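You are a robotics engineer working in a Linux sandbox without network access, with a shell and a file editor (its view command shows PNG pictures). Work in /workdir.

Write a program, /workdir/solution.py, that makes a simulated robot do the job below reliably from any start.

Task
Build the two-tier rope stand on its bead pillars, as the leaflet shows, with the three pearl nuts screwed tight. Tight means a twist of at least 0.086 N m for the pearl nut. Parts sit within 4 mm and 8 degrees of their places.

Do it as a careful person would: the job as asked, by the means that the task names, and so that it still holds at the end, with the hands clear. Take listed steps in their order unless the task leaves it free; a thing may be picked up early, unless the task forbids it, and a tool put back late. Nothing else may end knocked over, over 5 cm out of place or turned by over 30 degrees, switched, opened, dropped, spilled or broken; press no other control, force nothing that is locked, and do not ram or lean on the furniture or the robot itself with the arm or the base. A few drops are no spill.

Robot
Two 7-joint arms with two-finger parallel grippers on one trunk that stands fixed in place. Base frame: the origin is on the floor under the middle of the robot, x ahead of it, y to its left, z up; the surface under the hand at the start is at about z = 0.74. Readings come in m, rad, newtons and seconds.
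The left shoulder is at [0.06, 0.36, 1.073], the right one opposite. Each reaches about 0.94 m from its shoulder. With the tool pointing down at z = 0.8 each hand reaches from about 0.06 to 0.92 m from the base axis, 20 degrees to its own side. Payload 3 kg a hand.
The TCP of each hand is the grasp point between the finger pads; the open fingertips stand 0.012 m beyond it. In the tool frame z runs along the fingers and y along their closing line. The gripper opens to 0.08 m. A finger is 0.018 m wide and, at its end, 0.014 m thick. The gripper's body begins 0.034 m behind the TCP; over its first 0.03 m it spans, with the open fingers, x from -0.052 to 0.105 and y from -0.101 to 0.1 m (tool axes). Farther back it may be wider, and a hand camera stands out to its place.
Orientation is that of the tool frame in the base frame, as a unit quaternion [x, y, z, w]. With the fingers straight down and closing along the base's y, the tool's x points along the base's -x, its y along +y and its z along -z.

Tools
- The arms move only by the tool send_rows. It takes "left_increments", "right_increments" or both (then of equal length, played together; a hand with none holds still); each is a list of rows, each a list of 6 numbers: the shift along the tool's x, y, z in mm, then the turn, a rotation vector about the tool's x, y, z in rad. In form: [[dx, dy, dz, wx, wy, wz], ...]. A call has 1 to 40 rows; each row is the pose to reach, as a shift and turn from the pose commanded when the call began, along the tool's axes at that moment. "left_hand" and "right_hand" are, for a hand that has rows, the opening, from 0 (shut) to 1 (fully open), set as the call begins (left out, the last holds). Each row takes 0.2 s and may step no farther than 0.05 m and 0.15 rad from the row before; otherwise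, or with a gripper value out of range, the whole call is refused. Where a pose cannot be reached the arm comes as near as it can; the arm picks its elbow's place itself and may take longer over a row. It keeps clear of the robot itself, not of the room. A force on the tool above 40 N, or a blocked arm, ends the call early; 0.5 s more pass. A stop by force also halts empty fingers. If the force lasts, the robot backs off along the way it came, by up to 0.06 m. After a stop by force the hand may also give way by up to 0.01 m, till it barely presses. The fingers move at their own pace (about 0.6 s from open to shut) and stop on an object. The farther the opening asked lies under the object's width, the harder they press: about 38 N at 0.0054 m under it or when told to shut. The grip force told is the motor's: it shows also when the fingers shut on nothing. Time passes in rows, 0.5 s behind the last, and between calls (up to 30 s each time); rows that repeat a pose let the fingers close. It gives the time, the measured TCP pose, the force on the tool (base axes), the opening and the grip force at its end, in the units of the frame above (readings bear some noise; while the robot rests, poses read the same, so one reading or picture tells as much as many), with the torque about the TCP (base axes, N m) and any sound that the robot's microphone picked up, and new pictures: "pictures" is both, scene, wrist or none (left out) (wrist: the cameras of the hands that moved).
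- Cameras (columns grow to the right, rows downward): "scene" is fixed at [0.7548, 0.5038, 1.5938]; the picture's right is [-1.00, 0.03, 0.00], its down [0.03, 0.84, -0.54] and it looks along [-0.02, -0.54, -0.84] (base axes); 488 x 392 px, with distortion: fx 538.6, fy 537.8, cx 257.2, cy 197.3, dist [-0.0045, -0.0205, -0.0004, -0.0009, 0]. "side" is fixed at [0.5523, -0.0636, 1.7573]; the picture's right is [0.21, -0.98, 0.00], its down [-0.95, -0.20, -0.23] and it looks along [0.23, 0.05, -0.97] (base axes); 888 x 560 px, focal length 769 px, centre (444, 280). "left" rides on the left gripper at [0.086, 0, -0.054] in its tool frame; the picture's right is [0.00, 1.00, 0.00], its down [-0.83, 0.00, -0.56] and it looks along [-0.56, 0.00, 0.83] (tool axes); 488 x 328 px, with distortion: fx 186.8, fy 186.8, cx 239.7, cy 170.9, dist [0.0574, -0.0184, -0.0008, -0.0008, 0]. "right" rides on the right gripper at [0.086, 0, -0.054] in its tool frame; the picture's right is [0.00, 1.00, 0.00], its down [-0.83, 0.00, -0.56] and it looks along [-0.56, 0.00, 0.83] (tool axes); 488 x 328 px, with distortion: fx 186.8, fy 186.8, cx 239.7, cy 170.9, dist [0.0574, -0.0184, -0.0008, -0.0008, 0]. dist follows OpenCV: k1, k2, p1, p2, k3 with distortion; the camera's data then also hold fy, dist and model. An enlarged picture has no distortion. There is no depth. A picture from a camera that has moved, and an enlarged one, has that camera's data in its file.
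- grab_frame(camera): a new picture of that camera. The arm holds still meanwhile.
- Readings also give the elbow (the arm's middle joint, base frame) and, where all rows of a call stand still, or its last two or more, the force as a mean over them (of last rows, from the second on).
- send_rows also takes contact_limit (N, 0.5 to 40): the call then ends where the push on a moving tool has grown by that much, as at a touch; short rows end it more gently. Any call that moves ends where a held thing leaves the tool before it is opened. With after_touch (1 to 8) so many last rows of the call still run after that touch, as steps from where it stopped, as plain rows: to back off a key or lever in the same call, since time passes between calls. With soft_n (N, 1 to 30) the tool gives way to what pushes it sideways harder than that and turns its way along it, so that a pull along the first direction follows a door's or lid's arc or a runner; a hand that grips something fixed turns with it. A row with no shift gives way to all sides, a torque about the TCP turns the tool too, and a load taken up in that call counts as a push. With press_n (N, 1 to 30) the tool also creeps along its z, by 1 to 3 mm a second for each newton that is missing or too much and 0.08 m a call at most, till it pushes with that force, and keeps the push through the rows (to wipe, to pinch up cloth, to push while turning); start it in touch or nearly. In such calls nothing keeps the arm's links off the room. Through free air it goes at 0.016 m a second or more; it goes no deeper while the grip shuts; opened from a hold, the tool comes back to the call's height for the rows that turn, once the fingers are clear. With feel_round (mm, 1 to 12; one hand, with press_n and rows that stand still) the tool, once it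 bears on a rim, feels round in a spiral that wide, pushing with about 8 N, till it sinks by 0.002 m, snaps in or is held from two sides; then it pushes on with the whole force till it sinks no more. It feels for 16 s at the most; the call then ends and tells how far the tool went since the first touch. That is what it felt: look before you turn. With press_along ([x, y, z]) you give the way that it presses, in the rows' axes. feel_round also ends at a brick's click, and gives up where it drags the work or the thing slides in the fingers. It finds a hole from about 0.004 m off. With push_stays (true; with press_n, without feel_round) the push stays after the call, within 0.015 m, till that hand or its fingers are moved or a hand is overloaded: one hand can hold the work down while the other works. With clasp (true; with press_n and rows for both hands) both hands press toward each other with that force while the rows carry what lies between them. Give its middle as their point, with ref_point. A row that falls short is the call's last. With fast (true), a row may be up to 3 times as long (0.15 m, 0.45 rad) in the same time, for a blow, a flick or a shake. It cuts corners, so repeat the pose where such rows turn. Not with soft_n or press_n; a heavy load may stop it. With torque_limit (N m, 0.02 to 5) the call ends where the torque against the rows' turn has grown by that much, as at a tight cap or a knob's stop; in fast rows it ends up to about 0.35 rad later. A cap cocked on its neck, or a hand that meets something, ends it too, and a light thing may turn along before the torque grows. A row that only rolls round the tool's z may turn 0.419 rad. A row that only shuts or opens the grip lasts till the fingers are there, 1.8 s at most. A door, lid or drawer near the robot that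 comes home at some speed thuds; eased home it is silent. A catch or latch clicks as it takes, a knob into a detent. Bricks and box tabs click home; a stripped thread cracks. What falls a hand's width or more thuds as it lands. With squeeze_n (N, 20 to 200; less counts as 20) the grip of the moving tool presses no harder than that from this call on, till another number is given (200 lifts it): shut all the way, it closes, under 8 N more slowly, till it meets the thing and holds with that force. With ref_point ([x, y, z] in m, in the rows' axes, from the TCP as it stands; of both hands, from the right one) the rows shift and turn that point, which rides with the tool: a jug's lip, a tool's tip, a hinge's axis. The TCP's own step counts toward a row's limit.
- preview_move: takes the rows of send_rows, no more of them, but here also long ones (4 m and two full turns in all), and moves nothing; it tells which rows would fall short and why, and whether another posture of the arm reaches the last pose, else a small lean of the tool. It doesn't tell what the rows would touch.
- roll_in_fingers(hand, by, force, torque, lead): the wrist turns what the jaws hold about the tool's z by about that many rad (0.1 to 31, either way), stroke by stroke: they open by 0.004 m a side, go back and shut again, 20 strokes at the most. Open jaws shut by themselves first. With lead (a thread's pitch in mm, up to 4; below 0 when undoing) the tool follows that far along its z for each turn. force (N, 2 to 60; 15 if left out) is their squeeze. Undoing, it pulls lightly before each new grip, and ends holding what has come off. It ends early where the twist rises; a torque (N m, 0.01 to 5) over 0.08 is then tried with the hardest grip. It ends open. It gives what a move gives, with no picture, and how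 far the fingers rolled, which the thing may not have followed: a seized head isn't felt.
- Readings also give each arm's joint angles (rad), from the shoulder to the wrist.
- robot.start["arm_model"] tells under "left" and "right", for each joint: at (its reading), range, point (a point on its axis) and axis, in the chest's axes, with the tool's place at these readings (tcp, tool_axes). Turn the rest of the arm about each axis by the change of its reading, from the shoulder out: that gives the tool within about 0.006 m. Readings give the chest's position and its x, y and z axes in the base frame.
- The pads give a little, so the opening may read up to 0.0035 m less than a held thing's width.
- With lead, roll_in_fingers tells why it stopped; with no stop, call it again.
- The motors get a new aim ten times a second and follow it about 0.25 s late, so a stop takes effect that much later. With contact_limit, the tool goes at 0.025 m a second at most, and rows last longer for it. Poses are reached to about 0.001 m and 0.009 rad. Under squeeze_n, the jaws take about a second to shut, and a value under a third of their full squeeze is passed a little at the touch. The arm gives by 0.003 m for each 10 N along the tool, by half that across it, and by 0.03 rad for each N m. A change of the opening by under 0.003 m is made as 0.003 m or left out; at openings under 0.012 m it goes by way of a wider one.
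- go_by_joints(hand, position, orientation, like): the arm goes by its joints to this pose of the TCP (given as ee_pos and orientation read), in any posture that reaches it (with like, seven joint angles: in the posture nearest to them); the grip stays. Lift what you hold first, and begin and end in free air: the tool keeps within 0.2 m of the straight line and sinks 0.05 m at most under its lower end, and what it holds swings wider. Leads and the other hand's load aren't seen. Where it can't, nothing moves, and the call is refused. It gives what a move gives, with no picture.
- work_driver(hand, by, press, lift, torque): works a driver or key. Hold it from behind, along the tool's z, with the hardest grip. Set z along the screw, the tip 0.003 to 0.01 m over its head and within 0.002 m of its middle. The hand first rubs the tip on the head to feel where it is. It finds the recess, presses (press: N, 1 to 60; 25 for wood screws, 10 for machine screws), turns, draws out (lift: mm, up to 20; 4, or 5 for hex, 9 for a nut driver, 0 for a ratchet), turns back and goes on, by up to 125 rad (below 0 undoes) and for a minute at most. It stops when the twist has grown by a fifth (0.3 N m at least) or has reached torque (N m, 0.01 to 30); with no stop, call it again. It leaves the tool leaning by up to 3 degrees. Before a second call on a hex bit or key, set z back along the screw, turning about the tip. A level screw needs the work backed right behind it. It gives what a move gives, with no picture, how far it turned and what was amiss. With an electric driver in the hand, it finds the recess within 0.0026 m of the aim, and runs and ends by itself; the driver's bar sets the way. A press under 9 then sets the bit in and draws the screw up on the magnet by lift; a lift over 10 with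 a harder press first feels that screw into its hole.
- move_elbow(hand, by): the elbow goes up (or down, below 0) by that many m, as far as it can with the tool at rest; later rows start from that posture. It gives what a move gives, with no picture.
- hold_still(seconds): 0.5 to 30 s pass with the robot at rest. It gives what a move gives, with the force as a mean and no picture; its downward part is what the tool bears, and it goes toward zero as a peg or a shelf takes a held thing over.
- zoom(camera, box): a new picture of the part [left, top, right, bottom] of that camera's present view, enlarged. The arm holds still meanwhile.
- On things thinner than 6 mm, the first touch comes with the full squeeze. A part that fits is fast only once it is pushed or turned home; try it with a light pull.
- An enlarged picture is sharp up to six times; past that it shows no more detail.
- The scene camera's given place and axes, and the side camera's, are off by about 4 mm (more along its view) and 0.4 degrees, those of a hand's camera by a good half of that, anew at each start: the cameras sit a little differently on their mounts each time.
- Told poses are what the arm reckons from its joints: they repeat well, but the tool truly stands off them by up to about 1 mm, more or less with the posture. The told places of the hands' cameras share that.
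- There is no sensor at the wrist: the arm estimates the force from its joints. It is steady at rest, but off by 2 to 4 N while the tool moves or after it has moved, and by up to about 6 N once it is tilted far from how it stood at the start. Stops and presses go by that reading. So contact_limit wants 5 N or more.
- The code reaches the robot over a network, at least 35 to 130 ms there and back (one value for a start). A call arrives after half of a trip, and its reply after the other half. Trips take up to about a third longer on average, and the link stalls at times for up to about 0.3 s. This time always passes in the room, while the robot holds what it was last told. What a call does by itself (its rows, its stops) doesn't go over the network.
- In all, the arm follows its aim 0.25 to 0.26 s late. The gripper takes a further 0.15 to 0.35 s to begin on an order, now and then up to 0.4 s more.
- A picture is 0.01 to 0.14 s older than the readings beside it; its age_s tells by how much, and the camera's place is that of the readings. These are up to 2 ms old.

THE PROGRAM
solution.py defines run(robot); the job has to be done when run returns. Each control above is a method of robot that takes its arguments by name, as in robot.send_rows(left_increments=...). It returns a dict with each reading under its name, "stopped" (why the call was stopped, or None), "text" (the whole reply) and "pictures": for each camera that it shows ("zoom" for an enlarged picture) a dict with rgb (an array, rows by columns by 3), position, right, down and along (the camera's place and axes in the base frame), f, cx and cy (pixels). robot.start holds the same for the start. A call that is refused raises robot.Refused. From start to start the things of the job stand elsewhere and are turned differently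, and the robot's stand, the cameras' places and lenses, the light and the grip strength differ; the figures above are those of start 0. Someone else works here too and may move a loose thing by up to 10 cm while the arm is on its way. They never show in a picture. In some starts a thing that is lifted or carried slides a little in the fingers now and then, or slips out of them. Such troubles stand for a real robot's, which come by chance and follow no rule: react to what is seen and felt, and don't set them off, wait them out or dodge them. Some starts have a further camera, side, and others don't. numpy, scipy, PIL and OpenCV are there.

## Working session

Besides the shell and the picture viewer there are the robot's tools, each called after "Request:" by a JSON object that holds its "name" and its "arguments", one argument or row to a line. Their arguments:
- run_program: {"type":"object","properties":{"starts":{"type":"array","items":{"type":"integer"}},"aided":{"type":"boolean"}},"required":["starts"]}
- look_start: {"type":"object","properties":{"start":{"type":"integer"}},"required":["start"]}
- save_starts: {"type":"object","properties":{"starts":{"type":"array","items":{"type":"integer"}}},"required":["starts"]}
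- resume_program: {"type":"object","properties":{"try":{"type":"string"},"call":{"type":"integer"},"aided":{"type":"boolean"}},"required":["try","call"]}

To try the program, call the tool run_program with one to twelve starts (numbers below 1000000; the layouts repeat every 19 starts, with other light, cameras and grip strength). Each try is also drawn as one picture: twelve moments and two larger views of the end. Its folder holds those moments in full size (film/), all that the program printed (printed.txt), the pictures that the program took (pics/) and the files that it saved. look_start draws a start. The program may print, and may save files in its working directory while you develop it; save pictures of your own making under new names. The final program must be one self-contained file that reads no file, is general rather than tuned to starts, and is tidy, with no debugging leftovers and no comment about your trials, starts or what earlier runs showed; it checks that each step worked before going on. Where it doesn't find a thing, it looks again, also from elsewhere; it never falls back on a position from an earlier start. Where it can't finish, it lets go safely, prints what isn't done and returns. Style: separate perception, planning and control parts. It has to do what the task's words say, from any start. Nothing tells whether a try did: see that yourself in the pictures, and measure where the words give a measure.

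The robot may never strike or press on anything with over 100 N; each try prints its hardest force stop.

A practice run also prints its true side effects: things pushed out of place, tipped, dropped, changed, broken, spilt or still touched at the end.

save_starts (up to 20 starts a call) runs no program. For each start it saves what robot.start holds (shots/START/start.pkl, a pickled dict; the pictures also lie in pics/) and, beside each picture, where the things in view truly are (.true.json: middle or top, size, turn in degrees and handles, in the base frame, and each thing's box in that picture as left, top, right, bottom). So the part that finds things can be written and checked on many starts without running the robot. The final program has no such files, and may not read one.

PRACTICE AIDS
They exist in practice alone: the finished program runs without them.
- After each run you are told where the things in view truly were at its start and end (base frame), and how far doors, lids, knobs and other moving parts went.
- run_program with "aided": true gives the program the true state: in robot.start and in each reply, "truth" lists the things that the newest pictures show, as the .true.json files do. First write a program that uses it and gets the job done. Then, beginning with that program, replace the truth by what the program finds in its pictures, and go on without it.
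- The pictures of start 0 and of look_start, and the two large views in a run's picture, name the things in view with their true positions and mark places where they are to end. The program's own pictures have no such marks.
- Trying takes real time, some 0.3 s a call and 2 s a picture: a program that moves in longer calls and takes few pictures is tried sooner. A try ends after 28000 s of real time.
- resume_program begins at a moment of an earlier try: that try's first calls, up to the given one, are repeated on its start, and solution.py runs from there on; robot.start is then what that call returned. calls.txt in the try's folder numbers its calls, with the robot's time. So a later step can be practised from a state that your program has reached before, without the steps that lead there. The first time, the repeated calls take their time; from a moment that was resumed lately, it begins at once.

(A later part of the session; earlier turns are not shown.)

```bash
cd /workdir && cat src/a_head.py src/b4_eye.py
```

```text
"""Builds the two-tier rope stand: three pillars of beads, the small tray, three pearl nuts.

The file has four parts: what is known of the parts and the hand, perception,
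planning, and control (the hands, then the steps of the job).
Lengths are in metres, angles in radians, places in the base frame.
"""
from collections import Counter
from contextlib import suppress
from dataclasses import dataclass, field
from functools import cached_property, partial, reduce
from itertools import combinations, filterfalse, product

import cv2
import numpy as np
from scipy.spatial.distance import cdist
from scipy.spatial.transform import Rotation

# ======================================================================================
# The parts and the hand
# ======================================================================================

NAMES = {"large": "large tray", "small": "small tray", "blue": "blue bead", "pearl": "pearl bead", "nut": "nut"}
LAYERS = ("blue", "pearl", "blue")  # the leaflet's order of beads, from below

BEAD_RADIUS, BEAD_HEIGHT, BEAD_FACE = 0.0154, 0.026, 0.0096
BALL_RADIUS, BALL_HEIGHT, COLLAR_RADIUS, COLLAR_HEIGHT = 0.013, 0.023, 0.012, 0.015
ROD_RADIUS, ROD_TOP, ROD_CIRCLE, STUD_LENGTH = 0.00295, 0.1035, 0.044, 0.009
ROPE_RADIUS = 0.0028
THREAD_PITCH, THREAD_TRAVEL = 0.001, 0.006
TIGHT = 0.086  # N m

# Of the trays: the blue rope's centre line, and the top of the floor.
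RIM_RADIUS = {"large": 0.089, "small": 0.075}
RIM_HEIGHT = {"large": 0.0346, "small": 0.0198}
FLOOR = {"large": 0.010, "small": 0.006}
PILLAR_TOP = FLOOR["large"] + len(LAYERS) * BEAD_HEIGHT

# The height of each thing's place over the ground, when it stands and when it lies on its side.
STANDING = {"blue": BEAD_HEIGHT / 2, "pearl": BEAD_HEIGHT / 2, "nut": BALL_HEIGHT, "large": 0.0, "small": 0.0}
LYING = {"blue": BEAD_RADIUS, "pearl": BEAD_RADIUS, "nut": BALL_RADIUS}

TABLE_HEIGHT, TABLE_EDGE = 0.74, 0.54  # the table begins about under the hands' first place
FULL_OPENING = 0.08
FINGERTIP = 0.012  # how far the fingers reach beyond the TCP
UP = np.array([0.0, 0.0, 1.0])
THIRD = 2 * np.pi / 3


class Setback(Exception):
    """A step did not work out; it may be tried again after a new look."""


def unit(v):
    return v / np.linalg.norm(v, axis=-1, keepdims=True)


def heading(angle):
    """Level unit vectors at these angles."""
    angle = np.asarray(angle, float)
    return np.stack([np.cos(angle), np.sin(angle), np.zeros_like(angle)], -1)


def circle(count):
    return heading(np.linspace(0, 2 * np.pi, count, endpoint=False))


def wrap(angle, period=2 * np.pi):
    return (angle + period / 2) % period - period / 2


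def rotation(vector):
    return Rotation.from_rotvec(vector).as_matrix()


def apart(a, b):
    """The level distance between places."""
    return np.linalg.norm(np.asarray(a)[..., :2] - np.asarray(b)[..., :2], axis=-1)


def balls(places, radius):
    """Rows of x, y, z, radius."""
    places = np.reshape(places, (-1, 3))
    return np.c_[places, np.full(len(places), radius)]


def balls_of(things):
    return np.concatenate([np.zeros((0, 4))] + [thing.balls for thing in things])


def gap_between(some, others):
    """The least distance between two sets of balls."""
    return (cdist(some[:, :3], others[:, :3]) - some[:, 3:] - others[:, 3]).min(initial=np.inf)


@dataclass(eq=False, frozen=True)
class Thing:
    """A rigid thing. The place is the middle of a bead or of a nut's pearl, or of a tray's underside."""
    kind: str
    place: np.ndarray
    turn: np.ndarray = field(default_factory=lambda: np.eye(3))

    @property
    def is_tray(self):
        return self.kind in RIM_RADIUS

    @property
    def axis(self):
        return self.turn[:, 2]

    @property
    def tilt(self):
        return np.arccos(np.clip(self.axis[2], -1, 1))

    @property
    def stands(self):
        return self.tilt < 0.05

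    @property
    def yaw(self):
        return np.arctan2(self.turn[1, 0], self.turn[0, 0])

    @property
    def ground(self):
        """The height of what a bead or nut rests on."""
        return self.place[2] - (STANDING if self.stands else LYING)[self.kind]

    @property
    def top(self):
        """The highest point of a bead or nut."""
        return self.place + (STANDING if self.stands and self.kind in LAYERS else LYING)[self.kind] * UP

    @cached_property
    def balls(self):
        """Balls that stand for its body."""
        if self.kind == "nut":
            return np.r_[balls(self.place, BALL_RADIUS), balls(self.at(-0.013 * UP), 0.0135)]
        if not self.is_tray:
            return balls(self.place, BEAD_RADIUS + 0.0005)
        radius = RIM_RADIUS[self.kind]
        wall = [radius * circle(90) + height * UP for height in np.arange(RIM_HEIGHT[self.kind], 0.002, -0.0056)]
        floor = np.mgrid[-6:7, -6:7, 0:1].reshape(3, -1).T * 0.014
        floor = floor[np.linalg.norm(floor, axis=1) < radius] + (FLOOR[self.kind] - 0.004) * UP
        return balls(self.at(np.concatenate(wall + [floor])), ROPE_RADIUS + 0.0003)

    def at(self, local):
        return self.place + np.asarray(local) @ self.turn.T

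    def sites(self, height):
        """A tray's three rods or holes, at this height over its underside."""
        return self.at(ROD_CIRCLE * circle(3) + height * UP)

    def moved(self, shift, spin=(0.0, 0.0, 0.0)):
        return Thing(self.kind, self.place + shift, rotation(spin) @ self.turn)

    def flipped(self):
        return self.moved(0.0, np.pi * self.turn[:, 0])

    def within(self, frame):
        """The same thing in the axes of another."""
        return Thing(self.kind, (self.place - frame.place) @ frame.turn, frame.turn.T @ self.turn)

    def on(self, frame):
        """Undoes `within`."""
        return Thing(self.kind, frame.at(self.place), frame.turn @ self.turn)


@dataclass
class World:
    """What is believed to be where."""
    board: float = TABLE_HEIGHT
    stand: Thing = None  # the large tray with its rods
    stand_lost: bool = True
    loose: list = field(default_factory=list)
    held: dict = field(default_factory=dict)  # by hand, in its tool frame
    first_places: list = field(default_factory=list)
    beads_on: list = field(default_factory=lambda: [0, 0, 0])
    top_on: bool = False
    nut_turn: dict = field(default_factory=dict)  # by rod: how far its nut has been turned
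    snug: set = field(default_factory=set)
    tight: dict = field(default_factory=dict)  # by rod: the twist that its nut took

    def bead_seat(self, rod, layer):
        return Thing(LAYERS[layer], self.stand.sites(FLOOR["large"] + (layer + 0.5) * BEAD_HEIGHT)[rod])

    def top_seat(self):
        return Thing("small", self.stand.at(PILLAR_TOP * UP), self.stand.turn)

    def nut_seat(self, rod):
        """Where the nut is, or will be at first, on its way down the thread."""
        left = max(THREAD_TRAVEL - self.nut_turn.get(rod, 0.0) / (2 * np.pi) * THREAD_PITCH, 0.0)
        return Thing("nut", self.stand.sites(PILLAR_TOP + FLOOR["small"] + left + BALL_HEIGHT)[rod])

    def open_seats(self):
        """By rod, the seats that the leaflet fills next."""
        layer = min(self.beads_on)
        if layer < len(LAYERS):
            return {rod: self.bead_seat(rod, layer) for rod in range(3) if self.beads_on[rod] == layer}
        if not self.top_on:
            return {0: self.top_seat()}
        return {rod: self.nut_seat(rod) for rod in range(3) if rod not in self.nut_turn}

    def fill(self, rod):
        """Notes that the open seat of this rod has its part."""
        kind = self.open_seats()[rod].kind
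        if kind == "small":
            self.top_on = True
        elif kind == "nut":
            self.nut_turn[rod] = 0.0
        else:
            self.beads_on[rod] += 1

    def fitted(self):
        """All that is on the rods."""
        beads = [self.bead_seat(rod, layer) for rod in range(3) for layer in range(self.beads_on[rod])]
        return beads + ([self.top_seat()] if self.top_on else []) + [self.nut_seat(rod) for rod in self.nut_turn]

    def missing(self):
        """The kinds of which fewer are accounted for than the job takes."""
        known = Counter(thing.kind for thing in self.loose + self.fitted() + list(self.held.values()))
        return set(Counter(3 * LAYERS + ("small",) + 3 * ("nut",)) - known) | ({"large"} if self.stand_lost else set())

    def beside_stand(self):
        """The loose things that would not go along with the stand, as balls."""
        return balls_of(thing for thing in self.loose if apart(thing.place, self.stand.place) > RIM_RADIUS["large"])

    def floors(self):
        """What a bead or nut may rest on besides the board, each as its middle and its radius, the uppermost last."""
        beside_board = [(np.r_[part.place[:2], TABLE_HEIGHT], 0.05) for part in self.loose
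                        if not part.is_tray and part.ground < (self.board + TABLE_HEIGHT) / 2]
        trays = [thing for thing in [self.stand] + self.loose if thing and thing.is_tray and thing.stands]
        trays += [self.top_seat()] if self.top_on else []
        return beside_board + [(tray.at(FLOOR[tray.kind] * UP), RIM_RADIUS[tray.kind]) for tray in trays]

    def level_under(self, places):
        level = np.full(np.shape(places)[:-1], self.board)
        for middle, radius in self.floors():
            level = np.where(apart(places, middle) < radius, middle[2], level)
        return level

    def obstacles(self, without=()):
        """All that is on the board, as balls, less these loose things."""
        found = [balls_of(thing for thing in self.loose if thing not in without), balls_of(self.fitted())]
        if self.stand:
            heights = np.arange(ROD_TOP - ROD_RADIUS, FLOOR["large"], -0.006)
            found += [self.stand.balls, balls([self.stand.sites(height) for height in heights], ROD_RADIUS)]
        return np.concatenate(found)


def tool_in(readings, side):
    turn = Rotation.from_quat(readings[side + "_orientation"]).as_matrix()
    return Thing("tool", np.array(readings[side + "_ee_pos"], float), turn)


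def finger_boxes(opening):
    """The fingers as boxes in the tool frame, each as its low and its high corner."""
    boxes = []
    for thick, z_low, z_high in ((0.0145, -0.006, FINGERTIP), (0.021, -0.018, -0.006), (0.027, -0.034, -0.018)):
        boxes.append([(-0.01, opening / 2, z_low), (0.01, opening / 2 + thick, z_high)])
        boxes.append([(-0.01, -opening / 2 - thick, z_low), (0.01, -opening / 2, z_high)])
    return np.array(boxes)


BODY_BOXES = np.array([
    [(-0.026, -0.104, -0.110), (0.026, 0.104, -0.034)],  # palm
    [(-0.053, -0.018, -0.100), (-0.026, 0.018, -0.048)],  # block on its back
    [(0.072, -0.015, -0.085), (0.110, 0.015, -0.046)],  # camera
    [(0.026, -0.007, -0.110), (0.072, 0.007, -0.065)],  # its stalk
    [(-0.075, -0.090, -0.250), (0.075, 0.090, -0.110)],  # wrist
])



# ======================================================================================
# Perception: a hand's camera
# ======================================================================================

SURE = 0.4  # the share of an outline that has to lie on edges
ARM_REACH = 0.9


class Eye:
    """Takes pictures with one hand's camera and keeps the world up to date with what they show."""

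    def __init__(self, robot, side, world, shoulders):
        self.robot, self.side, self.world, self.shoulders = robot, side, world, shoulders
        told = robot.start["pictures"][side]
        axes = Rotation.from_matrix(np.transpose([told["right"], told["down"], told["along"]])).as_matrix()
        self.mount = Thing("camera", np.array(told["position"]), axes).within(tool_in(robot.start, side))
        self.calibrated = False
        self.view = None

    def look(self):
        """Takes a wide view once the arm has come to rest."""
        readings = self.robot.hold_still(seconds=0.5)
        tool = tool_in(readings, self.side)
        picture = self.robot.grab_frame(camera=self.side)["pictures"][self.side]
        self.view = View(picture, self.mount.on(tool), tool, readings[self.side + "_width"])

    def close_up(self, place, radius):
        """An enlarged view of what is within this radius of a place."""
        view = self.view
        depth = max((place - view.camera.place) @ view.camera.axis, radius)
        half = view.size * np.clip(radius / depth * view.focal[1] / view.size[1], 1 / 12, 1 / 2)
        middle = np.clip(view.project(place), half, view.size - half)
        box = np.rint(np.r_[middle - half, middle + half]).astype(int).tolist()
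        picture = self.robot.zoom(camera=self.side, box=box)["pictures"]["zoom"]
        return View(picture, view.camera, view.tool, view.opening)

    def calibrate(self):
        """Finds where the camera truly sits on the hand, by the open fingertips."""
        self.look()
        tips = self.view.tool.at(np.outer([1, -1], [0, 0.575 * self.view.opening, 0]))
        mount, share = locate_camera([self.close_up(tip, 0.02) for tip in tips])
        if share > 0.5:
            self.mount, self.calibrated = mount, True

    def _in_hand(self):
        return [self.world.held[self.side].on(self.view.tool)] if self.side in self.world.held else []

    def _blockers(self, without=()):
        return np.r_[self.world.obstacles(without), balls_of(self._in_hand())]

    def _round_blockers(self):
        """Beads and nuts only: what may hide a rod or a rim, but is neither."""
        things = self.world.loose + self.world.fitted() + self._in_hand()
        return balls_of(thing for thing in things if not thing.is_tray)

    # ---- looking for things ----

    def search(self):
        """Looks for whatever is not accounted for."""
        self.look()
        if self.world.stand_lost:
            self._find_stand()
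        if self.world.stand_lost:
            return
        for rod, seat in self.world.open_seats().items():
            if seat.kind in self.world.missing() and self.sees_on(seat):
                self.world.fill(rod)
        if "small" in self.world.missing():
            self._find_top()
        self.note_parts()

    def _rims(self, kind):
        """Trays of this kind that the view's blue rings could belong to, with no regard to their turn."""
        for cone in blue_rings(self.view):
            for guess in trays_behind(self.view, cone, kind):
                if guess.tilt < 1.1 and -0.03 < guess.place[2] - self.world.board < 0.14:
                    slide = np.r_[0.008 * unit(guess.place - self.view.camera.place), 0, 0, 0]
                    freedom = np.r_[freedoms(0.003, (0.06, 0.06, 0.0), guess.turn), [slide]]
                    tray, share = fit_rim(self.view, guess, freedom, self._round_blockers())
                    if share > SURE:
                        yield tray

    def _find_stand(self):
        world = self.world
        for rim in self._rims("small" if world.top_on else "large"):
            place = rim.place - PILLAR_TOP * world.top_on * UP
            if rim.tilt > 0.08 or abs(place[2] - world.board) > 0.025:
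                continue
            guess = Thing("large", place, world.stand.turn if world.stand else np.eye(3))
            guess = best_yaw(guess, lambda stand: rods_outline(self.view, stand, world))
            stand, share = fit_stand([self.view], guess, freedoms(0.002, (0.0, 0.0, 0.02)), world)
            if share > SURE + 0.05:
                world.stand, world.stand_lost, world.board = stand, False, stand.place[2]
                return

    def _is_large_rim(self, small):
        """Whether this small tray's rim is only the large one's, taken to be nearer than it is."""
        eye = self.view.camera.place
        farther = eye + (small.at(RIM_HEIGHT["small"] * UP) - eye) * RIM_RADIUS["large"] / RIM_RADIUS["small"]
        return np.linalg.norm(farther - self.world.stand.at(RIM_HEIGHT["large"] * UP)) < 0.008

    def _find_top(self):
        found, blockers = [], self._round_blockers()
        for rim in filterfalse(self._is_large_rim, self._rims("small")):
            close = self.close_up(rim.place, 0.065)
            guess = best_yaw(rim, lambda tray: holes_outline(close, tray).visible(blockers))
            found.append(fit_top(self.view, close, guess, freedoms(0.002, 0.02), blockers))
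        tray, share = max(found, key=lambda fitted: fitted[1], default=(None, 0.0))
        if share > SURE + 0.05:
            self.world.loose.append(self._at_rest(tray))

    @staticmethod
    def _at_rest(tray):
        """A tray that seems all but level is level."""
        return Thing(tray.kind, tray.place, rotation(tray.yaw * UP)) if tray.tilt < 0.03 else tray

    def note_parts(self, trusted=None):
        """Takes a closer look at each bead or nut that shows where none was, or not where one was."""
        view, world = self.view, self.world
        hiding = balls_of(thing for thing in world.fitted() + self._in_hand() if not thing.is_tray)
        spots = round_spots(view, world, hiding)
        confirmed = []
        for part in [thing for thing in world.loose if not thing.is_tray]:
            shows = any(view.off_ray(part.place, spot) < 0.006 for spot in spots)
            around = part.place + 0.018 * circle(12) @ view.camera.turn.T
            near = np.linalg.norm(part.place - view.camera.place) < 0.8 * SIGHT
            if part is trusted or shows and is_blue(view, part.place) == (part.kind == "blue"):
                confirmed.append(part)
            elif near and view.sees(around, self._blockers([part])).all():
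                world.loose.remove(part)
                spots.append(view.on_level(view.project(part.place[None]), part.ground + BEAD_RADIUS)[0])
        for spot in spots:
            if apart(spot, self.shoulders).min() < ARM_REACH and view.sees(spot[None], balls_of(confirmed))[0]:
                confirmed += self._note_part(spot, confirmed)

    def _note_part(self, spot, confirmed):
        """Adds the part that a close view shows at this spot, if any. In a tray only a missed one is believed."""
        world = self.world
        believed = world.missing() if world.level_under(spot) > world.board else NAMES
        unconfirmed = [thing for thing in world.loose if thing not in confirmed]
        stale = [thing for thing in unconfirmed if not thing.is_tray and apart(thing.place, spot) < 0.02]
        part = recognise(self.close_up(spot, 0.03), spot, self._blockers(stale)) if believed else None
        if part is None or part.kind not in believed:
            return []
        afloat = part.ground > world.level_under(spot) + 0.007
        if afloat or gap_between(part.balls, world.obstacles(without=unconfirmed)) < -0.008:
            return []
        world.loose = [thing for thing in world.loose if thing not in stale] + [part]
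        return [part]

    # ---- measuring things that are known ----

    def measure_loose(self, thing):
        """A loose thing's exact pose, from close by."""
        self.look()
        tilt = 0.0 if thing.stands else 0.08
        if thing.is_tray:
            freedom = freedoms(0.003, (tilt / 2, tilt / 2, 0.03), thing.turn)
            found, share = fit_top(self.view, self.close_up(thing.place, 0.065), thing, freedom, self._round_blockers())
        else:
            freedom = freedoms(0.003, (tilt, tilt, 0.0), thing.turn)
            found, share = fit_part(self.close_up(thing.place, 0.028), thing, freedom, self._blockers([thing]))
        there = share > SURE + 0.1
        self.world.loose.remove(thing)
        if there:
            self.world.loose.append(found)
        self.note_parts(trusted=found)
        if not there:
            raise Setback(f"the {NAMES[thing.kind]} is not where it was")
        return found

    def measure_stand(self, close_views=()):
        """Places the stand anew by the last view and by these close ones."""
        world, blockers = self.world, self._round_blockers()
        covers = [thing.at(TOP_SHAPE) for thing in self._in_hand() if thing.is_tray]
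        if covers:  # only a part of the rim shows beside a tray in the hand
            stand, share = fit(world.stand, freedoms((0.003, 0.003, 0.0007)), lambda moved: [
                outside(rim_outline(self.view, moved).visible(blockers), covers[0])])
        else:
            views = [self.view, *close_views]
            stand, share = best_fit(
                fit_stand(views, world.stand, freedoms((shift, shift, 0.001), (0.0, 0.0, spin)), world, blockers)
                for shift, spin in ((0.003, 0.02), (0.008, 0.1)))
        if share < SURE:
            world.stand_lost = True
            raise Setback("the stand is not where it was")
        world.stand = stand
        return stand

    def measure_held(self):
        """Finds how the held thing sits in the fingers, which may have let it slide. Gives the close view."""
        tool, thing = self.view.tool, self._in_hand()[0]
        if thing.is_tray:
            close = self.close_up(thing.place, 0.065)
            fits = [fit_top(self.view, close, thing, freedoms(*spread)) for spread in ((0.002, 0.025), (0.006, 0.12))]
        else:
            close = self.close_up(thing.place - 0.006 * UP, 0.03)
            fits = [fit_part(close, thing, freedoms((0.0025, 0.0007, 0.0025), (0.0, spin, 0.0), tool.turn))
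                    for spin in (0.0, 0.25)]
        found, share = best_fit(fits)
        if share > SURE:
            self.world.held[self.side] = found.within(tool)
        return close

    def sees_on(self, seat):
        """The thing that the last view shows on this seat, or None."""
        if not self.view.sees(seat.place[None])[0]:
            return None
        if seat.is_tray:
            found, share = fit_rim(self.view, seat, freedoms(0.002, (0.02, 0.02, 0.0)), self._round_blockers())
        else:
            others = balls_of(thing for thing in self.world.fitted()
                              if not thing.is_tray and apart(thing.place, seat.place) > 0.01)
            found, share = fit_part(self.close_up(seat.place, 0.03), seat, freedoms(0.0015), others)
        placed = np.linalg.norm(found.place - seat.place) < 0.004 and found.stands
        return found if placed and share > SURE - 0.05 else None
```

```bash
cd /workdir && cat src/c_plan.py src/d_hand.py
```

```text
# ======================================================================================
# Planning
# ======================================================================================

ARM_SPAN = 0.703  # from shoulder to wrist, with the elbow still a little bent
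WRIST_BACK, WRIST_ASIDE, WRIST_RADIUS = 0.207, 0.088, 0.07
YAW_MIDDLE, YAW_PLAY = np.radians(47), np.radians(155)  # the last joint's range about the arm's bearing
INWARD_LEAN = np.radians(16)  # how far the fingers may point back towards the shoulder
LEANS = np.radians([0, -10, -18, -25, -32, -40, -50, 12, 25])
MARGIN, LEAST_MARGIN = 0.003, 0.001
RIGHTING = 0.4  # from up to this tilt a bead or nut comes to stand by itself
PARKING = np.array([0.46, 0.33, 0.98])  # where the left hand waits while the right one works, and mirrored
HANDS_APART = 0.23

# By kind: the opening to come with, how far back the hand looks first, and where its fingertips pinch a wall.
OPENING = {"blue": 0.044, "pearl": 0.044, "nut": 0.04, "large": 0.026, "small": 0.024}
NARROW_OPENING = {"blue": 0.036, "pearl": 0.036, "nut": 0.032}
HOVER = {"blue": 0.05, "pearl": 0.05, "nut": 0.05, "large": 0.11, "small": 0.11}
PINCH_HEIGHT = {"large": 0.017, "small": 0.009}
STAGING = 0.018  # how far over a rod's tip a part is aimed
DRAG_HOVER = 0.075  # from how far over a part a fingertip comes down on it


def make_pose(place, yaw, lean=0.0):
    """A pose is [x, y, z, yaw, lean, roll]. With all angles zero the fingers point down and close along y.

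    A lean swings the fingers away from the hand's camera, towards the yaw's heading.
    """
    return np.array([*place, yaw, lean, 0.0])


def tool_at(pose):
    turn = Rotation.from_euler("ZYX", [pose[3], -pose[4], pose[5]]).as_matrix()
    return Thing("tool", pose[:3], turn * [-1.0, 1.0, -1.0])


def shifted(pose, by):
    return pose + np.r_[by, 0.0, 0.0, 0.0]


def raised(pose, by):
    return shifted(pose, by * UP)


def backed(pose, by):
    return shifted(pose, -by * tool_at(pose).axis)


def in_hand(thing, pose):
    """A thing in the tool frame once it is gripped at this pose. A bead's top is the face nearer the palm."""
    held = thing.within(tool_at(pose))
    return held.flipped() if thing.kind in LAYERS and held.axis[2] > 0 else held


def rise_of(seat, world):
    """How far a thing goes down the rods from their tips to this seat."""
    return world.stand.place[2] + ROD_TOP - (seat.place[2] - STANDING[seat.kind])


def room_at(places, things):
    """The level distance from each place to the nearest of these balls."""
    return (cdist(places[:, :2], things[:, :2]) - things[:, 3]).min(1, initial=1.0)


def is_cramped(thing, world):
    """Whether a bead or nut lies in a tray or close by something."""
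    return not thing.is_tray and gap_between(thing.balls, world.obstacles(without=[thing])) < 0.018


def is_among_rods(part, world):
    return not world.top_on and apart(part.place, world.stand.place) < RIM_RADIUS["large"]


def opening_for(thing, world):
    return (NARROW_OPENING if is_cramped(thing, world) else OPENING)[thing.kind]


def ways_out(part, world):
    """Level shifts that take a bead or nut towards more room, each as its cost and the shift, the best first."""
    things = world.obstacles(without=[part])
    things = things[np.abs(things[:, 2] - part.place[2]) < 0.012]
    if is_among_rods(part, world):
        spots = world.stand.at(-0.052 * circle(3))
    else:
        spots = part.place + 0.04 * circle(12)
        merit = np.minimum(room_at(spots, things), 0.035) - 0.3 * apart(spots, np.mean(world.first_places, axis=0))
        spots = spots[merit.argmax()]
    ways = []
    for length, way in product((0.014, 0.026, 0.04), circle(36)):
        end = part.place + length * way
        miss, room = apart(end, spots).min(), room_at(np.linspace(part.place, end, 6), things).min()
        if miss < apart(part.place, spots).min() - 0.003 and room > 0.005:
            ways.append((40 * miss + 40 * max(0.014 - room, 0.0), length * way))
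    return sorted(ways, key=lambda way: way[0])


class Planner:
    """Reach, clearance and the choice of poses for one arm."""

    def __init__(self, side, shoulder, world):
        self.shoulder, self.world = shoulder, world
        self.mirror = np.array([1, 1 if side == "left" else -1, 1])
        self.parking = PARKING * self.mirror
        self.tried = []  # poses that have not helped since the job last got on

    # ---- what the arm can do ----

    def bearing(self, place):
        return np.arctan2(place[1] - self.shoulder[1], place[0] - self.shoulder[0])

    def middle_yaw(self, place):
        return self.bearing(place) - YAW_MIDDLE * self.mirror[1]

    def pose_of(self, tool):
        """The tool's pose, its yaw counted as the last joint would get there."""
        yaw, pitch, roll = Rotation.from_matrix(tool.turn * [-1.0, 1.0, -1.0]).as_euler("ZYX")
        middle = self.middle_yaw(tool.place)
        return np.r_[tool.place, middle + wrap(yaw - middle), -pitch, roll]

    def holding(self, held, target):
        """The pose that brings a held thing to the target's pose."""
        turn = target.turn @ held.turn.T
        return self.pose_of(Thing("tool", target.place - turn @ held.place, turn))

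    def wrist(self, tool):
        flange = tool.place - WRIST_BACK * tool.axis
        inward = self.shoulder - flange
        return flange + WRIST_ASIDE * unit(inward - (inward @ tool.axis) * tool.axis)

    def reaches(self, pose, slack=0.0):
        tool, other_hand = tool_at(pose), self.parking * [1, -1, 1]
        return (np.linalg.norm(self.wrist(tool) - self.shoulder) <= ARM_SPAN + slack
                and abs(pose[3] - self.middle_yaw(pose)) <= YAW_PLAY + 15 * slack
                and tool.axis @ heading(self.bearing(pose)) >= -np.sin(INWARD_LEAN + 15 * slack)
                and apart(tool.at([[0, 0, 0], [0, 0, -WRIST_BACK]]), other_hand).min() >= HANDS_APART - 2 * slack)

    def clearance(self, pose, opening, things, held=None):
        """The least gap from the hand, and what it holds, to these balls and to what is under it."""
        tool, boxes = tool_at(pose), np.r_[BODY_BOXES, finger_boxes(opening)]
        lowest = pose[2] + (boxes * tool.turn[2]).min(1).sum(1).min()
        local = (things[:, :3] - tool.place) @ tool.turn
        beside = np.maximum(np.maximum(boxes[:, None, 0] - local, local - boxes[:, None, 1]), 0)
        level = self.world.level_under(pose)
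        gaps = [lowest - level + MARGIN, (np.linalg.norm(beside, axis=2) - things[:, 3]).min(initial=np.inf),
                gap_between(balls(self.wrist(tool), WRIST_RADIUS), things)]
        if held:
            load = np.c_[tool.at(held.balls[:, :3]), held.balls[:, 3]]
            gaps += [gap_between(load, things), (load[:, 2] - load[:, 3]).min() - min(level, self.world.board)]
        return min(gaps)

    def route(self, start, goal, opening, held=None):
        """Waypoints from start to goal: straight if that is clear, else over the things, turning nearer in."""
        things = self.world.obstacles()
        wanted = min([0.012] + [self.clearance(pose, opening, things, held) - 0.001 for pose in (start, goal)])

        def is_clear(a, b):
            steps = int(max(np.linalg.norm(b[:3] - a[:3]) / 0.012, np.abs(b[3:] - a[3:]).max() / 0.12)) + 1
            least = max(wanted, MARGIN) if apart(a, b) > 0.01 else wanted
            return all(self.reaches(pose, slack=0.008) and self.clearance(pose, opening, things, held) >= least
                       for pose in np.linspace(a, b, steps + 1)[1:])

        options = [[goal]]
        for z in max(start[2], goal[2]) + np.arange(0.0, 0.19, 0.02):
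            over_start, over_goal = raised(start, z - start[2]), raised(goal, z - goal[2])
            between = (over_start[:3] + over_goal[:3]) / 2
            between -= max(apart(between, self.shoulder) - 0.66, 0.0) * heading(self.bearing(between))
            upright = [make_pose(between, end[3]) for end in (start, goal)]
            options += [[over_start, over_goal, goal], [over_start, *upright, over_goal, goal]]
        return next((legs for legs in options if all(map(is_clear, [start] + legs, legs))), None)

    # ---- choosing poses; each choice is a cost and a pose, or infinity and None ----

    def cheapest(self, options, surcharge):
        """The best of these (cost, pose) options, counting the surcharge that each pose turns out to have."""
        best_cost, best = np.inf, None
        for cost, pose in sorted(options, key=lambda option: option[0]):
            if cost >= best_cost:
                break
            if self.reaches(pose):
                cost += sum(apart(pose, old) < 0.03 and abs(pose[3] - old[3]) < 0.6 for old in self.tried)
                cost += surcharge(pose) if cost < best_cost else 0.0
                if cost < best_cost:
                    best_cost, best = cost, pose
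        return best_cost, best

    def crowding(self, poses, opening, things, margin=MARGIN, slack=0.0):
        """A cost for how tight it gets at these poses; infinite if any is blocked or out of reach."""
        least = 0.007
        for pose in poses:
            least = min(least, self.clearance(pose, opening, things))
            if least < margin - slack or not self.reaches(pose, 2 * slack):
                return np.inf
        return 150 * (0.007 - least)

    def effort(self, pose):
        """A cost for an awkward pose."""
        stretch = max(apart(pose, self.shoulder) - 0.7, 0.0)
        return 3 * np.hypot(pose[4], pose[5]) + 0.06 * abs(pose[3] - self.bearing(pose)) + stretch

    def tray_grips(self, tray):
        """Poses that pinch a tray's wall."""
        leans = [0.0] if tray.stands else [0.0, 0.35, -0.35]
        for angle, across, lean in product(np.arange(24) * np.pi / 12, (np.pi / 2, -np.pi / 2), leans):
            height = PINCH_HEIGHT[tray.kind] + FINGERTIP + 0.008 * abs(lean)
            local = make_pose(RIM_RADIUS[tray.kind] * heading(angle) + height * UP, angle + across, lean)
            yield 0.0, self.pose_of(tool_at(local).on(tray))

    def part_grips(self, part):
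        """Poses that close on a bead or nut, best across its axis; on a cramped one also tilted and off its middle."""
        along = np.arctan2(part.axis[1], part.axis[0])
        count, rolls, asides, back = 36, [0.0], [0.0], 0.005
        if is_cramped(part, self.world):
            count, rolls, asides, back = 72, [0.0, 0.35, -0.35], [0.0, 0.004, -0.004], 0.0075
        turns = [turn for turn in np.arange(count) * 2 * np.pi / count
                 if part.stands or part.kind != "nut" or abs(np.sin(turn)) < 0.3]
        for turn, lean, roll in product(turns, LEANS, rolls):
            pose = self.pose_of(tool_at(np.r_[part.place, turn + along * (not part.stands), lean, roll]))
            tool = tool_at(pose)
            for aside in asides:
                place = tool.at([aside, 0.0, -max(back, 0.005 + 0.0035 * lean ** 2)])
                yield 3e4 * aside ** 2 + 2 * abs(tool.turn[:, 1] @ part.axis), np.r_[place, pose[3:]]

    def approach(self, thing, slack=0.0):
        """The cost of going in for a thing, as a function of the pose that grips it."""
        things = self.world.obstacles(without=[] if thing.is_tray else [thing])
        opening, margin = opening_for(thing, self.world), LEAST_MARGIN if is_cramped(thing, self.world) else MARGIN

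        def cost(pose):
            axis = tool_at(pose).axis
            way = [shifted(pose, -by * axis) for by in np.linspace(0, HOVER[thing.kind], 8)]
            return self.crowding(way + [raised(pose, 0.02)], opening, things, margin, slack)
        return cost

    def grasp(self, thing, then=lambda held: 0.0):
        """Where to take hold of a thing; `then` tells what the next move would cost with it held so."""
        approach = self.approach(thing)

        def surcharge(pose):
            cost = approach(pose)
            return cost + then(in_hand(thing, pose)) if cost < np.inf else cost

        grips = self.tray_grips(thing) if thing.is_tray else self.part_grips(thing)
        return self.cheapest([(fault + self.effort(pose), pose) for fault, pose in grips], surcharge)

    def amended(self, pose, expected, found):
        """A grasp made good for where the thing is found to be, or None. A bead is round enough to be turned in it."""
        poses = [self.holding(expected.within(tool_at(pose)), found)]
        poses += [shifted(pose, found.place - expected.place)] if found.kind in LAYERS else []
        approach = self.approach(found, slack=0.002)
        return next((pose for pose in poses if approach(pose) < np.inf), None)

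    def drag(self, part, opening):
        """How a fingertip set on a part's top gets it to where there is room: the cost, the pose and the shift."""
        things, ways = self.world.obstacles(without=[part]), ways_out(part, self.world)

        def crowding(pose, shifts):
            return 0.3 * self.crowding([shifted(pose, shift) for shift in shifts], opening, things, LEAST_MARGIN)

        def best_way(pose):
            column = np.outer(np.linspace(0, DRAG_HOVER, 6), UP)
            if crowding(pose, column) < np.inf:
                for cost, shift in ways:
                    cost += crowding(pose, np.r_[np.linspace(0 * shift, shift, 5), shift + column[1:]])
                    if cost < np.inf:
                        return cost, shift
            return np.inf, None

        options, finger = [], opening / 2 + 0.007 if opening else 0.0
        for yaw, lean, y in product(np.arange(72) * np.pi / 36, (0.0, 0.25, -0.25, -0.7), {finger, -finger}):
            tool = tool_at(make_pose(part.top, yaw, lean))
            pose = self.pose_of(tool.moved(part.top - tool.at([0.008 * np.sign(lean), y, FINGERTIP])))
            options += [(0.3 * self.effort(pose) + 6e3 * aside ** 2, shifted(pose, aside * heading(yaw)))
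                        for aside in (0.0, 0.005, -0.005, 0.009, -0.009)]
        cost, pose = self.cheapest(options, lambda pose: best_way(pose)[0])
        return cost, pose, None if pose is None else best_way(pose)[1]

    def seatings(self, held, seat):
        """The poses that put a held thing on its seat, in any of the turns that fit."""
        turns = np.arange(3) * THIRD if held.is_tray else np.arange(36) * np.pi / 18
        return [self.holding(held, seat.moved(0.0, turn * UP)) for turn in turns]

    def shortfall(self, pose, seat, things):
        """How far short of a seating pose the hand has to stop on its way down."""
        for by in np.linspace(rise_of(seat, self.world), 0, 24):
            lower = raised(pose, by)
            if not self.reaches(lower) or self.clearance(lower, OPENING[seat.kind], things) < MARGIN:
                return by + 0.002
        return 0.0

    def seating(self, held, seat, yaw):
        """How to put a held thing on its seat, the yaw near this one. A bead may slide the last way alone."""
        things, rise = self.world.obstacles(), rise_of(seat, self.world)
        allowed = rise - 0.012 if seat.kind in LAYERS else 0.0
        unavoidable = max(rise - 0.042, 0.0)  # the rod's tip then comes to the palm

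        def surcharge(seated):
            cost = self.crowding([raised(seated, STAGING)], OPENING[seat.kind], things)
            short = self.shortfall(raised(seated, -rise), seat, things) if cost < np.inf else np.inf
            return cost + 60 * max(short - unavoidable, 0.0) if short <= allowed else np.inf

        at_tips = [raised(pose, rise) for pose in self.seatings(held, seat)]
        options = [(0.06 * abs(pose[3] - yaw) + np.hypot(pose[4], pose[5]), pose) for pose in at_tips]
        return self.cheapest(options, surcharge)

    def free_spots(self, kind):
        """The roomiest places in easy reach on the board, between those where things stood at first."""
        spots = np.concatenate([np.linspace(a, b, 5) for a, b in combinations(self.world.first_places, 2)]) * [1, 1, 0]
        spots = np.unique(np.round(spots / 0.025), axis=0) * 0.025 + self.world.board * UP
        room = room_at(spots, self.world.obstacles()) - RIM_RADIUS.get(kind, 0.025)
        merit = np.minimum(room, 0.08) - 10 * (apart(spots, self.shoulder) - 0.7) ** 2
        return [spots[k] for k in np.argsort(-merit) if room[k] > 0.008][:10]

    def resting(self, held, like=None):
        """Where to set a held thing down so that it comes to stand, or a bead at least so that it is less tilted.

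        Given a pose, it is laid down with that pose's slant instead, its foot away from the arm.
        """
        lean, roll = self.holding(held, Thing(held.kind, self.parking))[4:]
        slants = [(lean - np.sign(lean) * by, roll) for by in np.arange(0, 0.01 if held.is_tray else RIGHTING, 0.09)]
        slants += [(lean, 0.0) for lean in LEANS] if held.kind in LAYERS else []
        things, spots, options = self.world.obstacles(), self.free_spots(held.kind), []
        for turn, slant in product(np.arange(-5, 6) * np.pi / 6, slants if like is None else [like[4:]]):
            pose = np.r_[0, 0, 0, self.middle_yaw(self.world.stand.place) + turn, slant]
            thing = held.on(tool_at(pose))
            tilt = min(thing.tilt, np.pi - thing.tilt) if held.kind in LAYERS else thing.tilt
            height = STANDING[held.kind] + 0.007 * np.sin(tilt) if tilt < RIGHTING else LYING[held.kind]
            for rank, spot in enumerate(spots):
                there = shifted(pose, spot + (height + 0.001) * UP - thing.place)
                fault = 4 * tilt + (tilt > RIGHTING) if like is None else 1 + thing.axis @ heading(self.bearing(spot))
                options.append((0.03 * rank + fault + 0.2 * self.effort(there), there))
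        return self.cheapest(options, lambda pose: self.crowding(
            [pose, raised(pose, 0.03), backed(pose, 0.03)], OPENING[held.kind], things))


def farthest_seat(world):
    """The rod to fill next: the one farthest from its parts, so that none is carried over a higher pillar."""
    def distance(rod):
        return sum(apart(thing.place, seats[rod].place) for thing in world.loose if thing.kind == seats[rod].kind)
    seats = world.open_seats()
    return max(seats, key=distance)


def work_spot(world, shoulders):
    """The nearest place for the large tray where upright hands of both arms reach all three rods, or None."""
    stand, others = world.stand, world.beside_stand()
    moves = np.mgrid[-50:21, -40:41, 0:1].reshape(3, -1).T * 0.004
    stretch = np.max([apart(stand.sites(0) + moves[:, None], shoulder).max(1) for shoulder in shoulders], axis=0)
    moves, stretch = moves[stretch < 0.83], stretch[stretch < 0.83]
    room = room_at(stand.place + moves, others) - RIM_RADIUS["large"]
    cost = np.linalg.norm(moves, axis=1) + 4 * np.maximum(stretch - 0.783, 0) + 3 * np.maximum(0.031 - room, 0)
    spots = stand.place + moves[np.argsort(cost)]
    return next((spot for spot in spots if can_slide(world, spot)), None)


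def can_slide(world, spot):
    """Whether the stand can be slid straight to this spot."""
    room = room_at(np.linspace(world.stand.place, spot, 15), world.beside_stand()) - RIM_RADIUS["large"]
    return room.min() >= min(0.011, room[0] - 0.001)


# ======================================================================================
# Control: one hand
# ======================================================================================

GRIP_WIDTH = {"blue": 0.028, "pearl": 0.028, "nut": 0.0245, "large": 0.0075, "small": 0.0075}  # as it reads
GIVE = 0.0003  # of the arm along the tool, for each newton
PLAIN_POSTURE = [0.0, -0.3, 0.0, 2.6, 0.0, 0.8, 0.0]  # joint angles with the elbow straight over the shoulder


class Hand:
    """Moves one arm and keeps track of the pose that it was last told."""

    def __init__(self, robot, side, world, shoulders):
        self.robot, self.side, self.world = robot, side, world
        self.plan = Planner(side, shoulders[side], world)
        self.eye = Eye(robot, side, world, list(shoulders.values()))
        self.twists = []
        self._read(robot.start)
        self.aim = self.pose.copy()

    @property
    def held(self):
        return self.world.held.get(self.side)

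    @property
    def twist(self):
        """The torque on the tool about the vertical; a single reading is too noisy."""
        return np.mean(self.twists[-3:])

    def grips(self, kind):
        return abs(self.opening - GRIP_WIDTH[kind]) < 0.0045

    def _read(self, readings):
        self.pose = self.plan.pose_of(tool_in(readings, self.side))
        self.opening = readings[self.side + "_width"]
        self.joints = readings[self.side + "_joint angles"]
        self.twists.append(readings[self.side + "_wrist_torque"][2])

    def _send(self, rows, end, opening=None, **options):
        """Plays rows that lead to the pose `end`. Tells why they were stopped or fell short, if so."""
        options[self.side + "_increments"] = np.round(rows, 5).tolist()
        if opening is not None:
            options[self.side + "_hand"] = min(opening / FULL_OPENING, 1.0)
        reply = self.robot.send_rows(**options)
        self._read(reply)
        miss = self.pose - end
        miss[3] = wrap(miss[3])
        self.pose[3] = end[3] + miss[3]
        off = max(np.linalg.norm(miss[:3]) / 0.002, np.abs(miss[3:]).max() / 0.02)
        self.aim = self.pose.copy() if reply["stopped"] or off > 1 else end + 0.2 * miss
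        if self.held and ("left the tool" in (reply["stopped"] or "") or not self.grips(self.held.kind)):
            raise Setback(f"the {NAMES[self.world.held.pop(self.side).kind]} slipped out of the fingers")
        return reply["stopped"] or ("it fell short" if off > 3.5 else None)

    def _follow(self, poses, opening=None, **options):
        """Plays a list of poses, in as many calls as that takes."""
        while poses:
            tool, rows = tool_at(self.aim), []
            for pose in poses[:40]:
                step = tool_at(pose).within(tool)
                turn = Rotation.from_matrix(step.turn).as_rotvec()
                if rows and np.linalg.norm(turn) > 2.8:
                    break
                rows.append(np.r_[1000 * step.place, turn])
            stopped = self._send(rows, poses[len(rows) - 1], opening, **options)
            if stopped:
                return stopped
            poses = poses[len(rows):]
        return None

    def _steps(self, waypoints, step):
        poses, here = [], self.aim
        for there in waypoints:
            count = max(np.linalg.norm(there[:3] - here[:3]) / step, np.linalg.norm(there[3:] - here[3:]) / 0.115)
            if count > 0.01:
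                poses += poses[-1:] + list(np.linspace(here, there, int(count) + 2)[1:])
            here = there
        return poses or [here]

    def move(self, *waypoints, step=0.03, opening=None):
        """Goes straight through the waypoints and checks that it got there."""
        stopped = self._follow(self._steps(waypoints, step), opening)
        if stopped:
            raise Setback(f"the {self.side} hand did not get there: {stopped}")

    def travel(self, goal, opening=None):
        """Goes to the goal by a way that is clear of all that is known."""
        legs = self.plan.route(self.aim, goal, max(self.opening, opening or 0.0), self.held)
        if legs is None:
            raise Setback(f"no clear way for the {self.side} hand")
        self.move(*legs, opening=opening)

    def unwind(self):
        """Takes the twist out of the arm that many moves leave, lest the elbow swing wide. The tool stays."""
        tool = tool_at(self.aim)
        if abs(self.joints[0]) > 0.45:
            with suppress(self.robot.Refused):
                self._read(self.robot.go_by_joints(hand=self.side, position=tool.place.tolist(), like=PLAIN_POSTURE,
                                                   orientation=Rotation.from_matrix(tool.turn).as_quat().tolist()))
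                self.aim = self.pose.copy()

    def feel(self, goal, limit=6.0):
        """Goes gently towards the goal till it touches something. Tells how far it then still is."""
        self._follow(self._steps([goal], 0.01), contact_limit=limit)
        return np.linalg.norm(self.pose[:3] - goal[:3])

    def shut(self, force):
        self._follow([self.aim] * 2, 0.0, squeeze_n=force)

    def open(self, opening):
        self.world.held.pop(self.side, None)
        self._follow([self.aim] * 2, opening)

    def spin(self, angle, sink=0.0, rate=0.4, **options):
        """Rolls the upright tool clockwise, seen from above, while it sinks. `rate` is the turn a row."""
        share = np.linspace(0, 1, max(int(abs(angle) / rate) + 2, 4))[1:, None]
        return self._send(share * [0, 0, 1000 * sink, 0, 0, angle], self.aim + [0, 0, -sink, -angle, 0, 0], **options)

    def let_up(self, force):
        """Takes back a push of this force along the tool."""
        self._send([[0, 0, -1000 * GIVE * force, 0, 0, 0]] * 2, self.aim)
        self.aim = self.pose.copy()
```

```bash
cd /workdir && cat dev/inj2.py dev/inj.py dev/spy.py dev/res.py dev/brief.sh; cat runs/032_start164/printed.txt | tail -40; ls runs/032_start164 runs/032_start164/film
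```

```text
# ---- dev only: beads let go over the hard spots of the large tray ----
RNG=np.random.default_rng()
KEYS=set(RNG.choice(9,4,replace=False).tolist());DONE=set()
_aim=Job.aim_at_seat
def aim_at_seat(self,hand,rod):
    W=self.world;key=len(W.fitted())
    if key in KEYS and key not in DONE:
        DONE.add(key);k=hand.held.kind
        if RNG.random()<0.35 and max(W.beads_on)<3: xy=RNG.uniform(0,0.008)*heading(RNG.uniform(0,7))
        else:
            r=RNG.integers(3);xy=0.068*heading(r*THIRD+RNG.choice([-1,1])*(0.36 if W.beads_on[r] else 0.12))
        things=W.obstacles();lean=RNG.choice([0.0,0.0,-0.6]);pose=None
        for le in (lean,0.0):
          for z in np.arange(0.06,0.13,0.006):
            for yaw in RNG.permutation(36)*np.pi/18:
                p=hand.plan.pose_of(tool_at(make_pose(W.stand.at(xy+z*UP),yaw,le)))
                p=shifted(p,np.r_[(p[:3]-hand.held.on(tool_at(p)).place)[:2],0])
                if pose is None and all(hand.plan.reaches(q) and hand.plan.clearance(q,0.04,things,hand.held)>0.002 for q in (p,raised(p,0.02),raised(p,0.05))): pose=p
        if pose is not None:
            hand.travel(raised(pose,0.05));hand.move(pose,step=0.015);hand.open(0.04)
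            hand.move(raised(pose,0.06));r=SPY.grab_frame(camera=hand.side);SPY.grab_frame(camera='scene')
            known=[t.place for t in W.loose+W.fitted()]
            new=[t for t in SPY.truth if KIND.get(t['name'])==k and min(np.linalg.norm(np.array(t['centre'])-p) for p in known)>0.012]
            log('DROP',key,k,W.beads_on,np.round(1000*xy[:2]),[(np.round(1000*(np.array(t['centre'])-W.stand.place)).tolist(),t.get('tilt')) for t in new])
            raise Setback('let go on purpose')
    return _aim(self,hand,rod)
Job.aim_at_seat=aim_at_seat
_ns=Job.next_step
Job.next_step=lambda self: None if min(self.world.beads_on)==3 else _ns(self)

# ---- dev only: emulated slips ----
RNG=np.random.default_rng()
PDROP={'blue':0.2,'pearl':0.3,'small':0.4,'nut':0.6};FR={'blue':(0.4,1),'pearl':(0.4,1),'small':(0.1,1),'nut':(0.4,1)}
SKIP_SCREW=True
_travel=Hand.travel;DONE=set()
def travel(self,goal,opening=None):
    key=len(self.world.fitted())
    if self.held and traceback.extract_stack(limit=2)[0].name=='aim_at_seat' and key not in DONE:
        DONE.add(key);k=self.held.kind
        if RNG.random()<PDROP[k]:
            poses=self._steps(self.plan.route(self.aim,goal,self.opening,self.held),0.03)
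            n=max(int(len(poses)*RNG.uniform(*FR[k]))-3,0)
            if n: self._follow(poses[:n])
            try: self._follow((poses[n:]+poses[-1:]*3)[:5],self.opening+0.03)
            finally:
                r=SPY.grab_frame(camera='scene');SPY.hold_still(seconds=1.5);r=SPY.grab_frame(camera='scene')
                cv2.imwrite(f'drop{key}.png',r['pictures']['scene']['rgb'][...,::-1])
                known=[t.place for t in self.world.loose+self.world.fitted()]
                new=[t for t in SPY.truth if KIND.get(t['name'])==k and (k=='small' or min(np.linalg.norm(np.array(t['centre'])-p) for p in known)>0.012)]
                log('DROP',key,k,self.world.beads_on,[(np.round(1000*(np.array(t['centre'])-self.world.stand.place)).tolist(),t.get('tilt')) for t in new])
                self._follow([self.aim]*2,0.0)
    _travel(self,goal,opening)
Hand.travel=travel
if SKIP_SCREW:
    def _skip(self,rod): self.world.snug.add(rod);self.world.tight[rod]=0.0
    Job.screw_nut=_skip

# ---------------- dev wrapper (not part of the final program) ----------------
import pickle,time,traceback
LOG=open('log.txt','a');T0=time.time();REC=open('rec.pkl','ab')
def log(*a): __builtins__['print'](f'[{time.time()-T0:.0f}]',*a,file=LOG,flush=True) if isinstance(__builtins__,dict) else __builtins__.print(f'[{time.time()-T0:.0f}]',*a,file=LOG,flush=True)
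_print=print
def print(*a): log('PRINT',*a);_print(*a)
np.set_printoptions(precision=4,suppress=True,linewidth=250)
KIND={'pillar bead':'blue','pillar pearl':'pearl','pearl nut':'nut','large rope tray':'large','small rope tray':'small'}
class Spy:
    def __init__(s,r): s.r=r;s.start=r.start;s.Refused=r.Refused;s.state=r.start;s.truth=r.start.get('truth');s.n=0;s.hook=None
    def __getattr__(s,name):
        def f(**kw):
            r=getattr(s.r,name)(**kw);s.n+=1
            if 'left_ee_pos' in r: s.state=r
            if r.get('truth') is not None and r.get('pictures') and name!='zoom': s.truth=r['truth']
            ex=[l for l in r['text'].split('\n') if not l.startswith(('left_','right_','chest','time')) and 'joints allow' not in l and 'times;' not in l]
            if name=='send_rows':
                sd='left' if 'left_increments' in kw else 'right'
                log('  ',s.n,r['time'],sd[0],r[sd+'_ee_pos'],'w',r[sd+'_width'],r[sd+'_grasp_force'],'f',r[sd+'_wrist_force'],'tz',r[sd+'_wrist_torque'][2],'q',np.round(r[sd+'_joint angles'],1).tolist(),{k:round(float(v),3) for k,v in kw.items() if 'incr' not in k},'|'.join(ex)[:260])
            return r
        return f
def err(t):
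    c=[x for x in SPY.truth or [] if KIND.get(x['name'])==t.kind]
    if not c: return ''
    mid=t.at({'nut':-0.005,'large':0.052,'small':0.0113}.get(t.kind,0)*UP)
    x=min(c,key=lambda x:np.linalg.norm(x['centre']-mid))
    return f"ERR {np.round((mid-x['centre'])*1000,1)} tilt {np.degrees(t.tilt):.0f}/{x['tilt']}"+(f" dyaw {np.degrees(wrap(t.yaw-np.radians(x['yaw']+90),THIRD)):.1f}" if t.is_tray else '')
def show(t): return f'{t.kind} {t.place} tilt {np.degrees(t.tilt):.0f}' if isinstance(t,Thing) else t.side if isinstance(t,Hand) else str(np.r_[t[:3],np.degrees(t[3:]).round()]) if isinstance(t,np.ndarray) and len(t)==6 else str(t)
def traced(cls,name):
    f=getattr(cls,name)
    def g(self,*a,**k):
        log('>',SPY.n,name,*[show(x) for x in a if not callable(x)]);return f(self,*a,**k)
    setattr(cls,name,g)
for _n in('survey','get_clear','slide_stand','put_on','pick_up','set_down','screw_nut','nip_up','finish','drag','tighten_nut'): traced(Job,_n)
def fitlog(name):
    f=globals()[name]
    def g(*a,**k):
        r=f(*a,**k)
        if name=='recognise': log('    ~',SPY.n,name,a[1],r and show(r),r and err(r))
        elif name=='locate_camera': log('    ~',SPY.n,name,r[0].place,round(r[1],2))
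        elif traceback.extract_stack(limit=3)[-2].name!='best_of' and traceback.extract_stack(limit=3)[-3].name!='best_of': log('    ~',SPY.n,name,show(r[0]),'share',round(float(r[1]),2),err(r[0]))
        return r
    globals()[name]=g
for _n in('recognise','locate_camera','fit_part','fit_stand','fit_top','fit_rim'): fitlog(_n)
_V=View.__init__
def _vi(self,picture,camera,tool,opening):
    _V(self,picture,camera,tool,opening);d={k:v for k,v in picture.items() if k!='rgb'}
    pickle.dump(dict(n=SPY.n,pic=d,png=cv2.imencode('.png',np.asarray(picture['rgb']))[1],camera=(camera.place,camera.turn),tool=(tool.place,tool.turn),opening=opening,truth=SPY.truth),REC);REC.flush()
View.__init__=_vi
_run=run
def run(robot):
    global SPY
    SPY=Spy(robot)
    try: (globals().get('dev_run') or _run)(SPY)
    except Exception: log('CRASH',traceback.format_exc());raise

# ---- dev only: start from a resumed state ----
BEADS_ON=[1,2,2]
def dev_run(robot):
    st=dict(robot.hold_still(seconds=0.5))
    st['pictures']={s:robot.grab_frame(camera=s)['pictures'][s] for s in ('left','right')}
    st['arm_model']={'left':{'point':[[0.06,0.36,0]]},'right':{'point':[[0.06,-0.36,0]]}}
    robot.start=st
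    job=Job(robot);job.world.beads_on=list(BEADS_ON);job.world.stand=Thing('large',np.array([0.699,-0.023,0.749]))
    _ns=job.next_step
    job.next_step=lambda: None if min(job.world.beads_on)>=2 else _ns()
    job.build();job.finish();print(job.undone())
#!/bin/sh
grep -E "DROP|PRINT|> [0-9]+ (drag|pick_up|set_down)|recognise|CRASH" runs/$1/log.txt | grep -v "None None" | sed 's/recognise \[[^]]*\]/rec/; s/  */ /g' | awk '/DROP/{on=1} on' | cut -c1-${2:-170} | uniq -f1
Setback: let go on purpose.
Setback: let go on purpose.
Setback: let go on purpose.
Setback: let go on purpose.
Setback: the fingers met something beside the blue bead.
Not done: 1 small tray not put on, 3 nut(s) not screwed tight.
runs/032_start164:
calls.txt
film
film.png
log.txt
pics
printed.txt
rec.pkl
solution.py

runs/032_start164/film:
00_0s.png
01_27s.png
02_67s.png
03_121s.png
04_152s.png
05_249s.png
06_319s.png
07_479s.png
08_621s.png
09_748s.png
10_1035s.png
11_1102s.png
```

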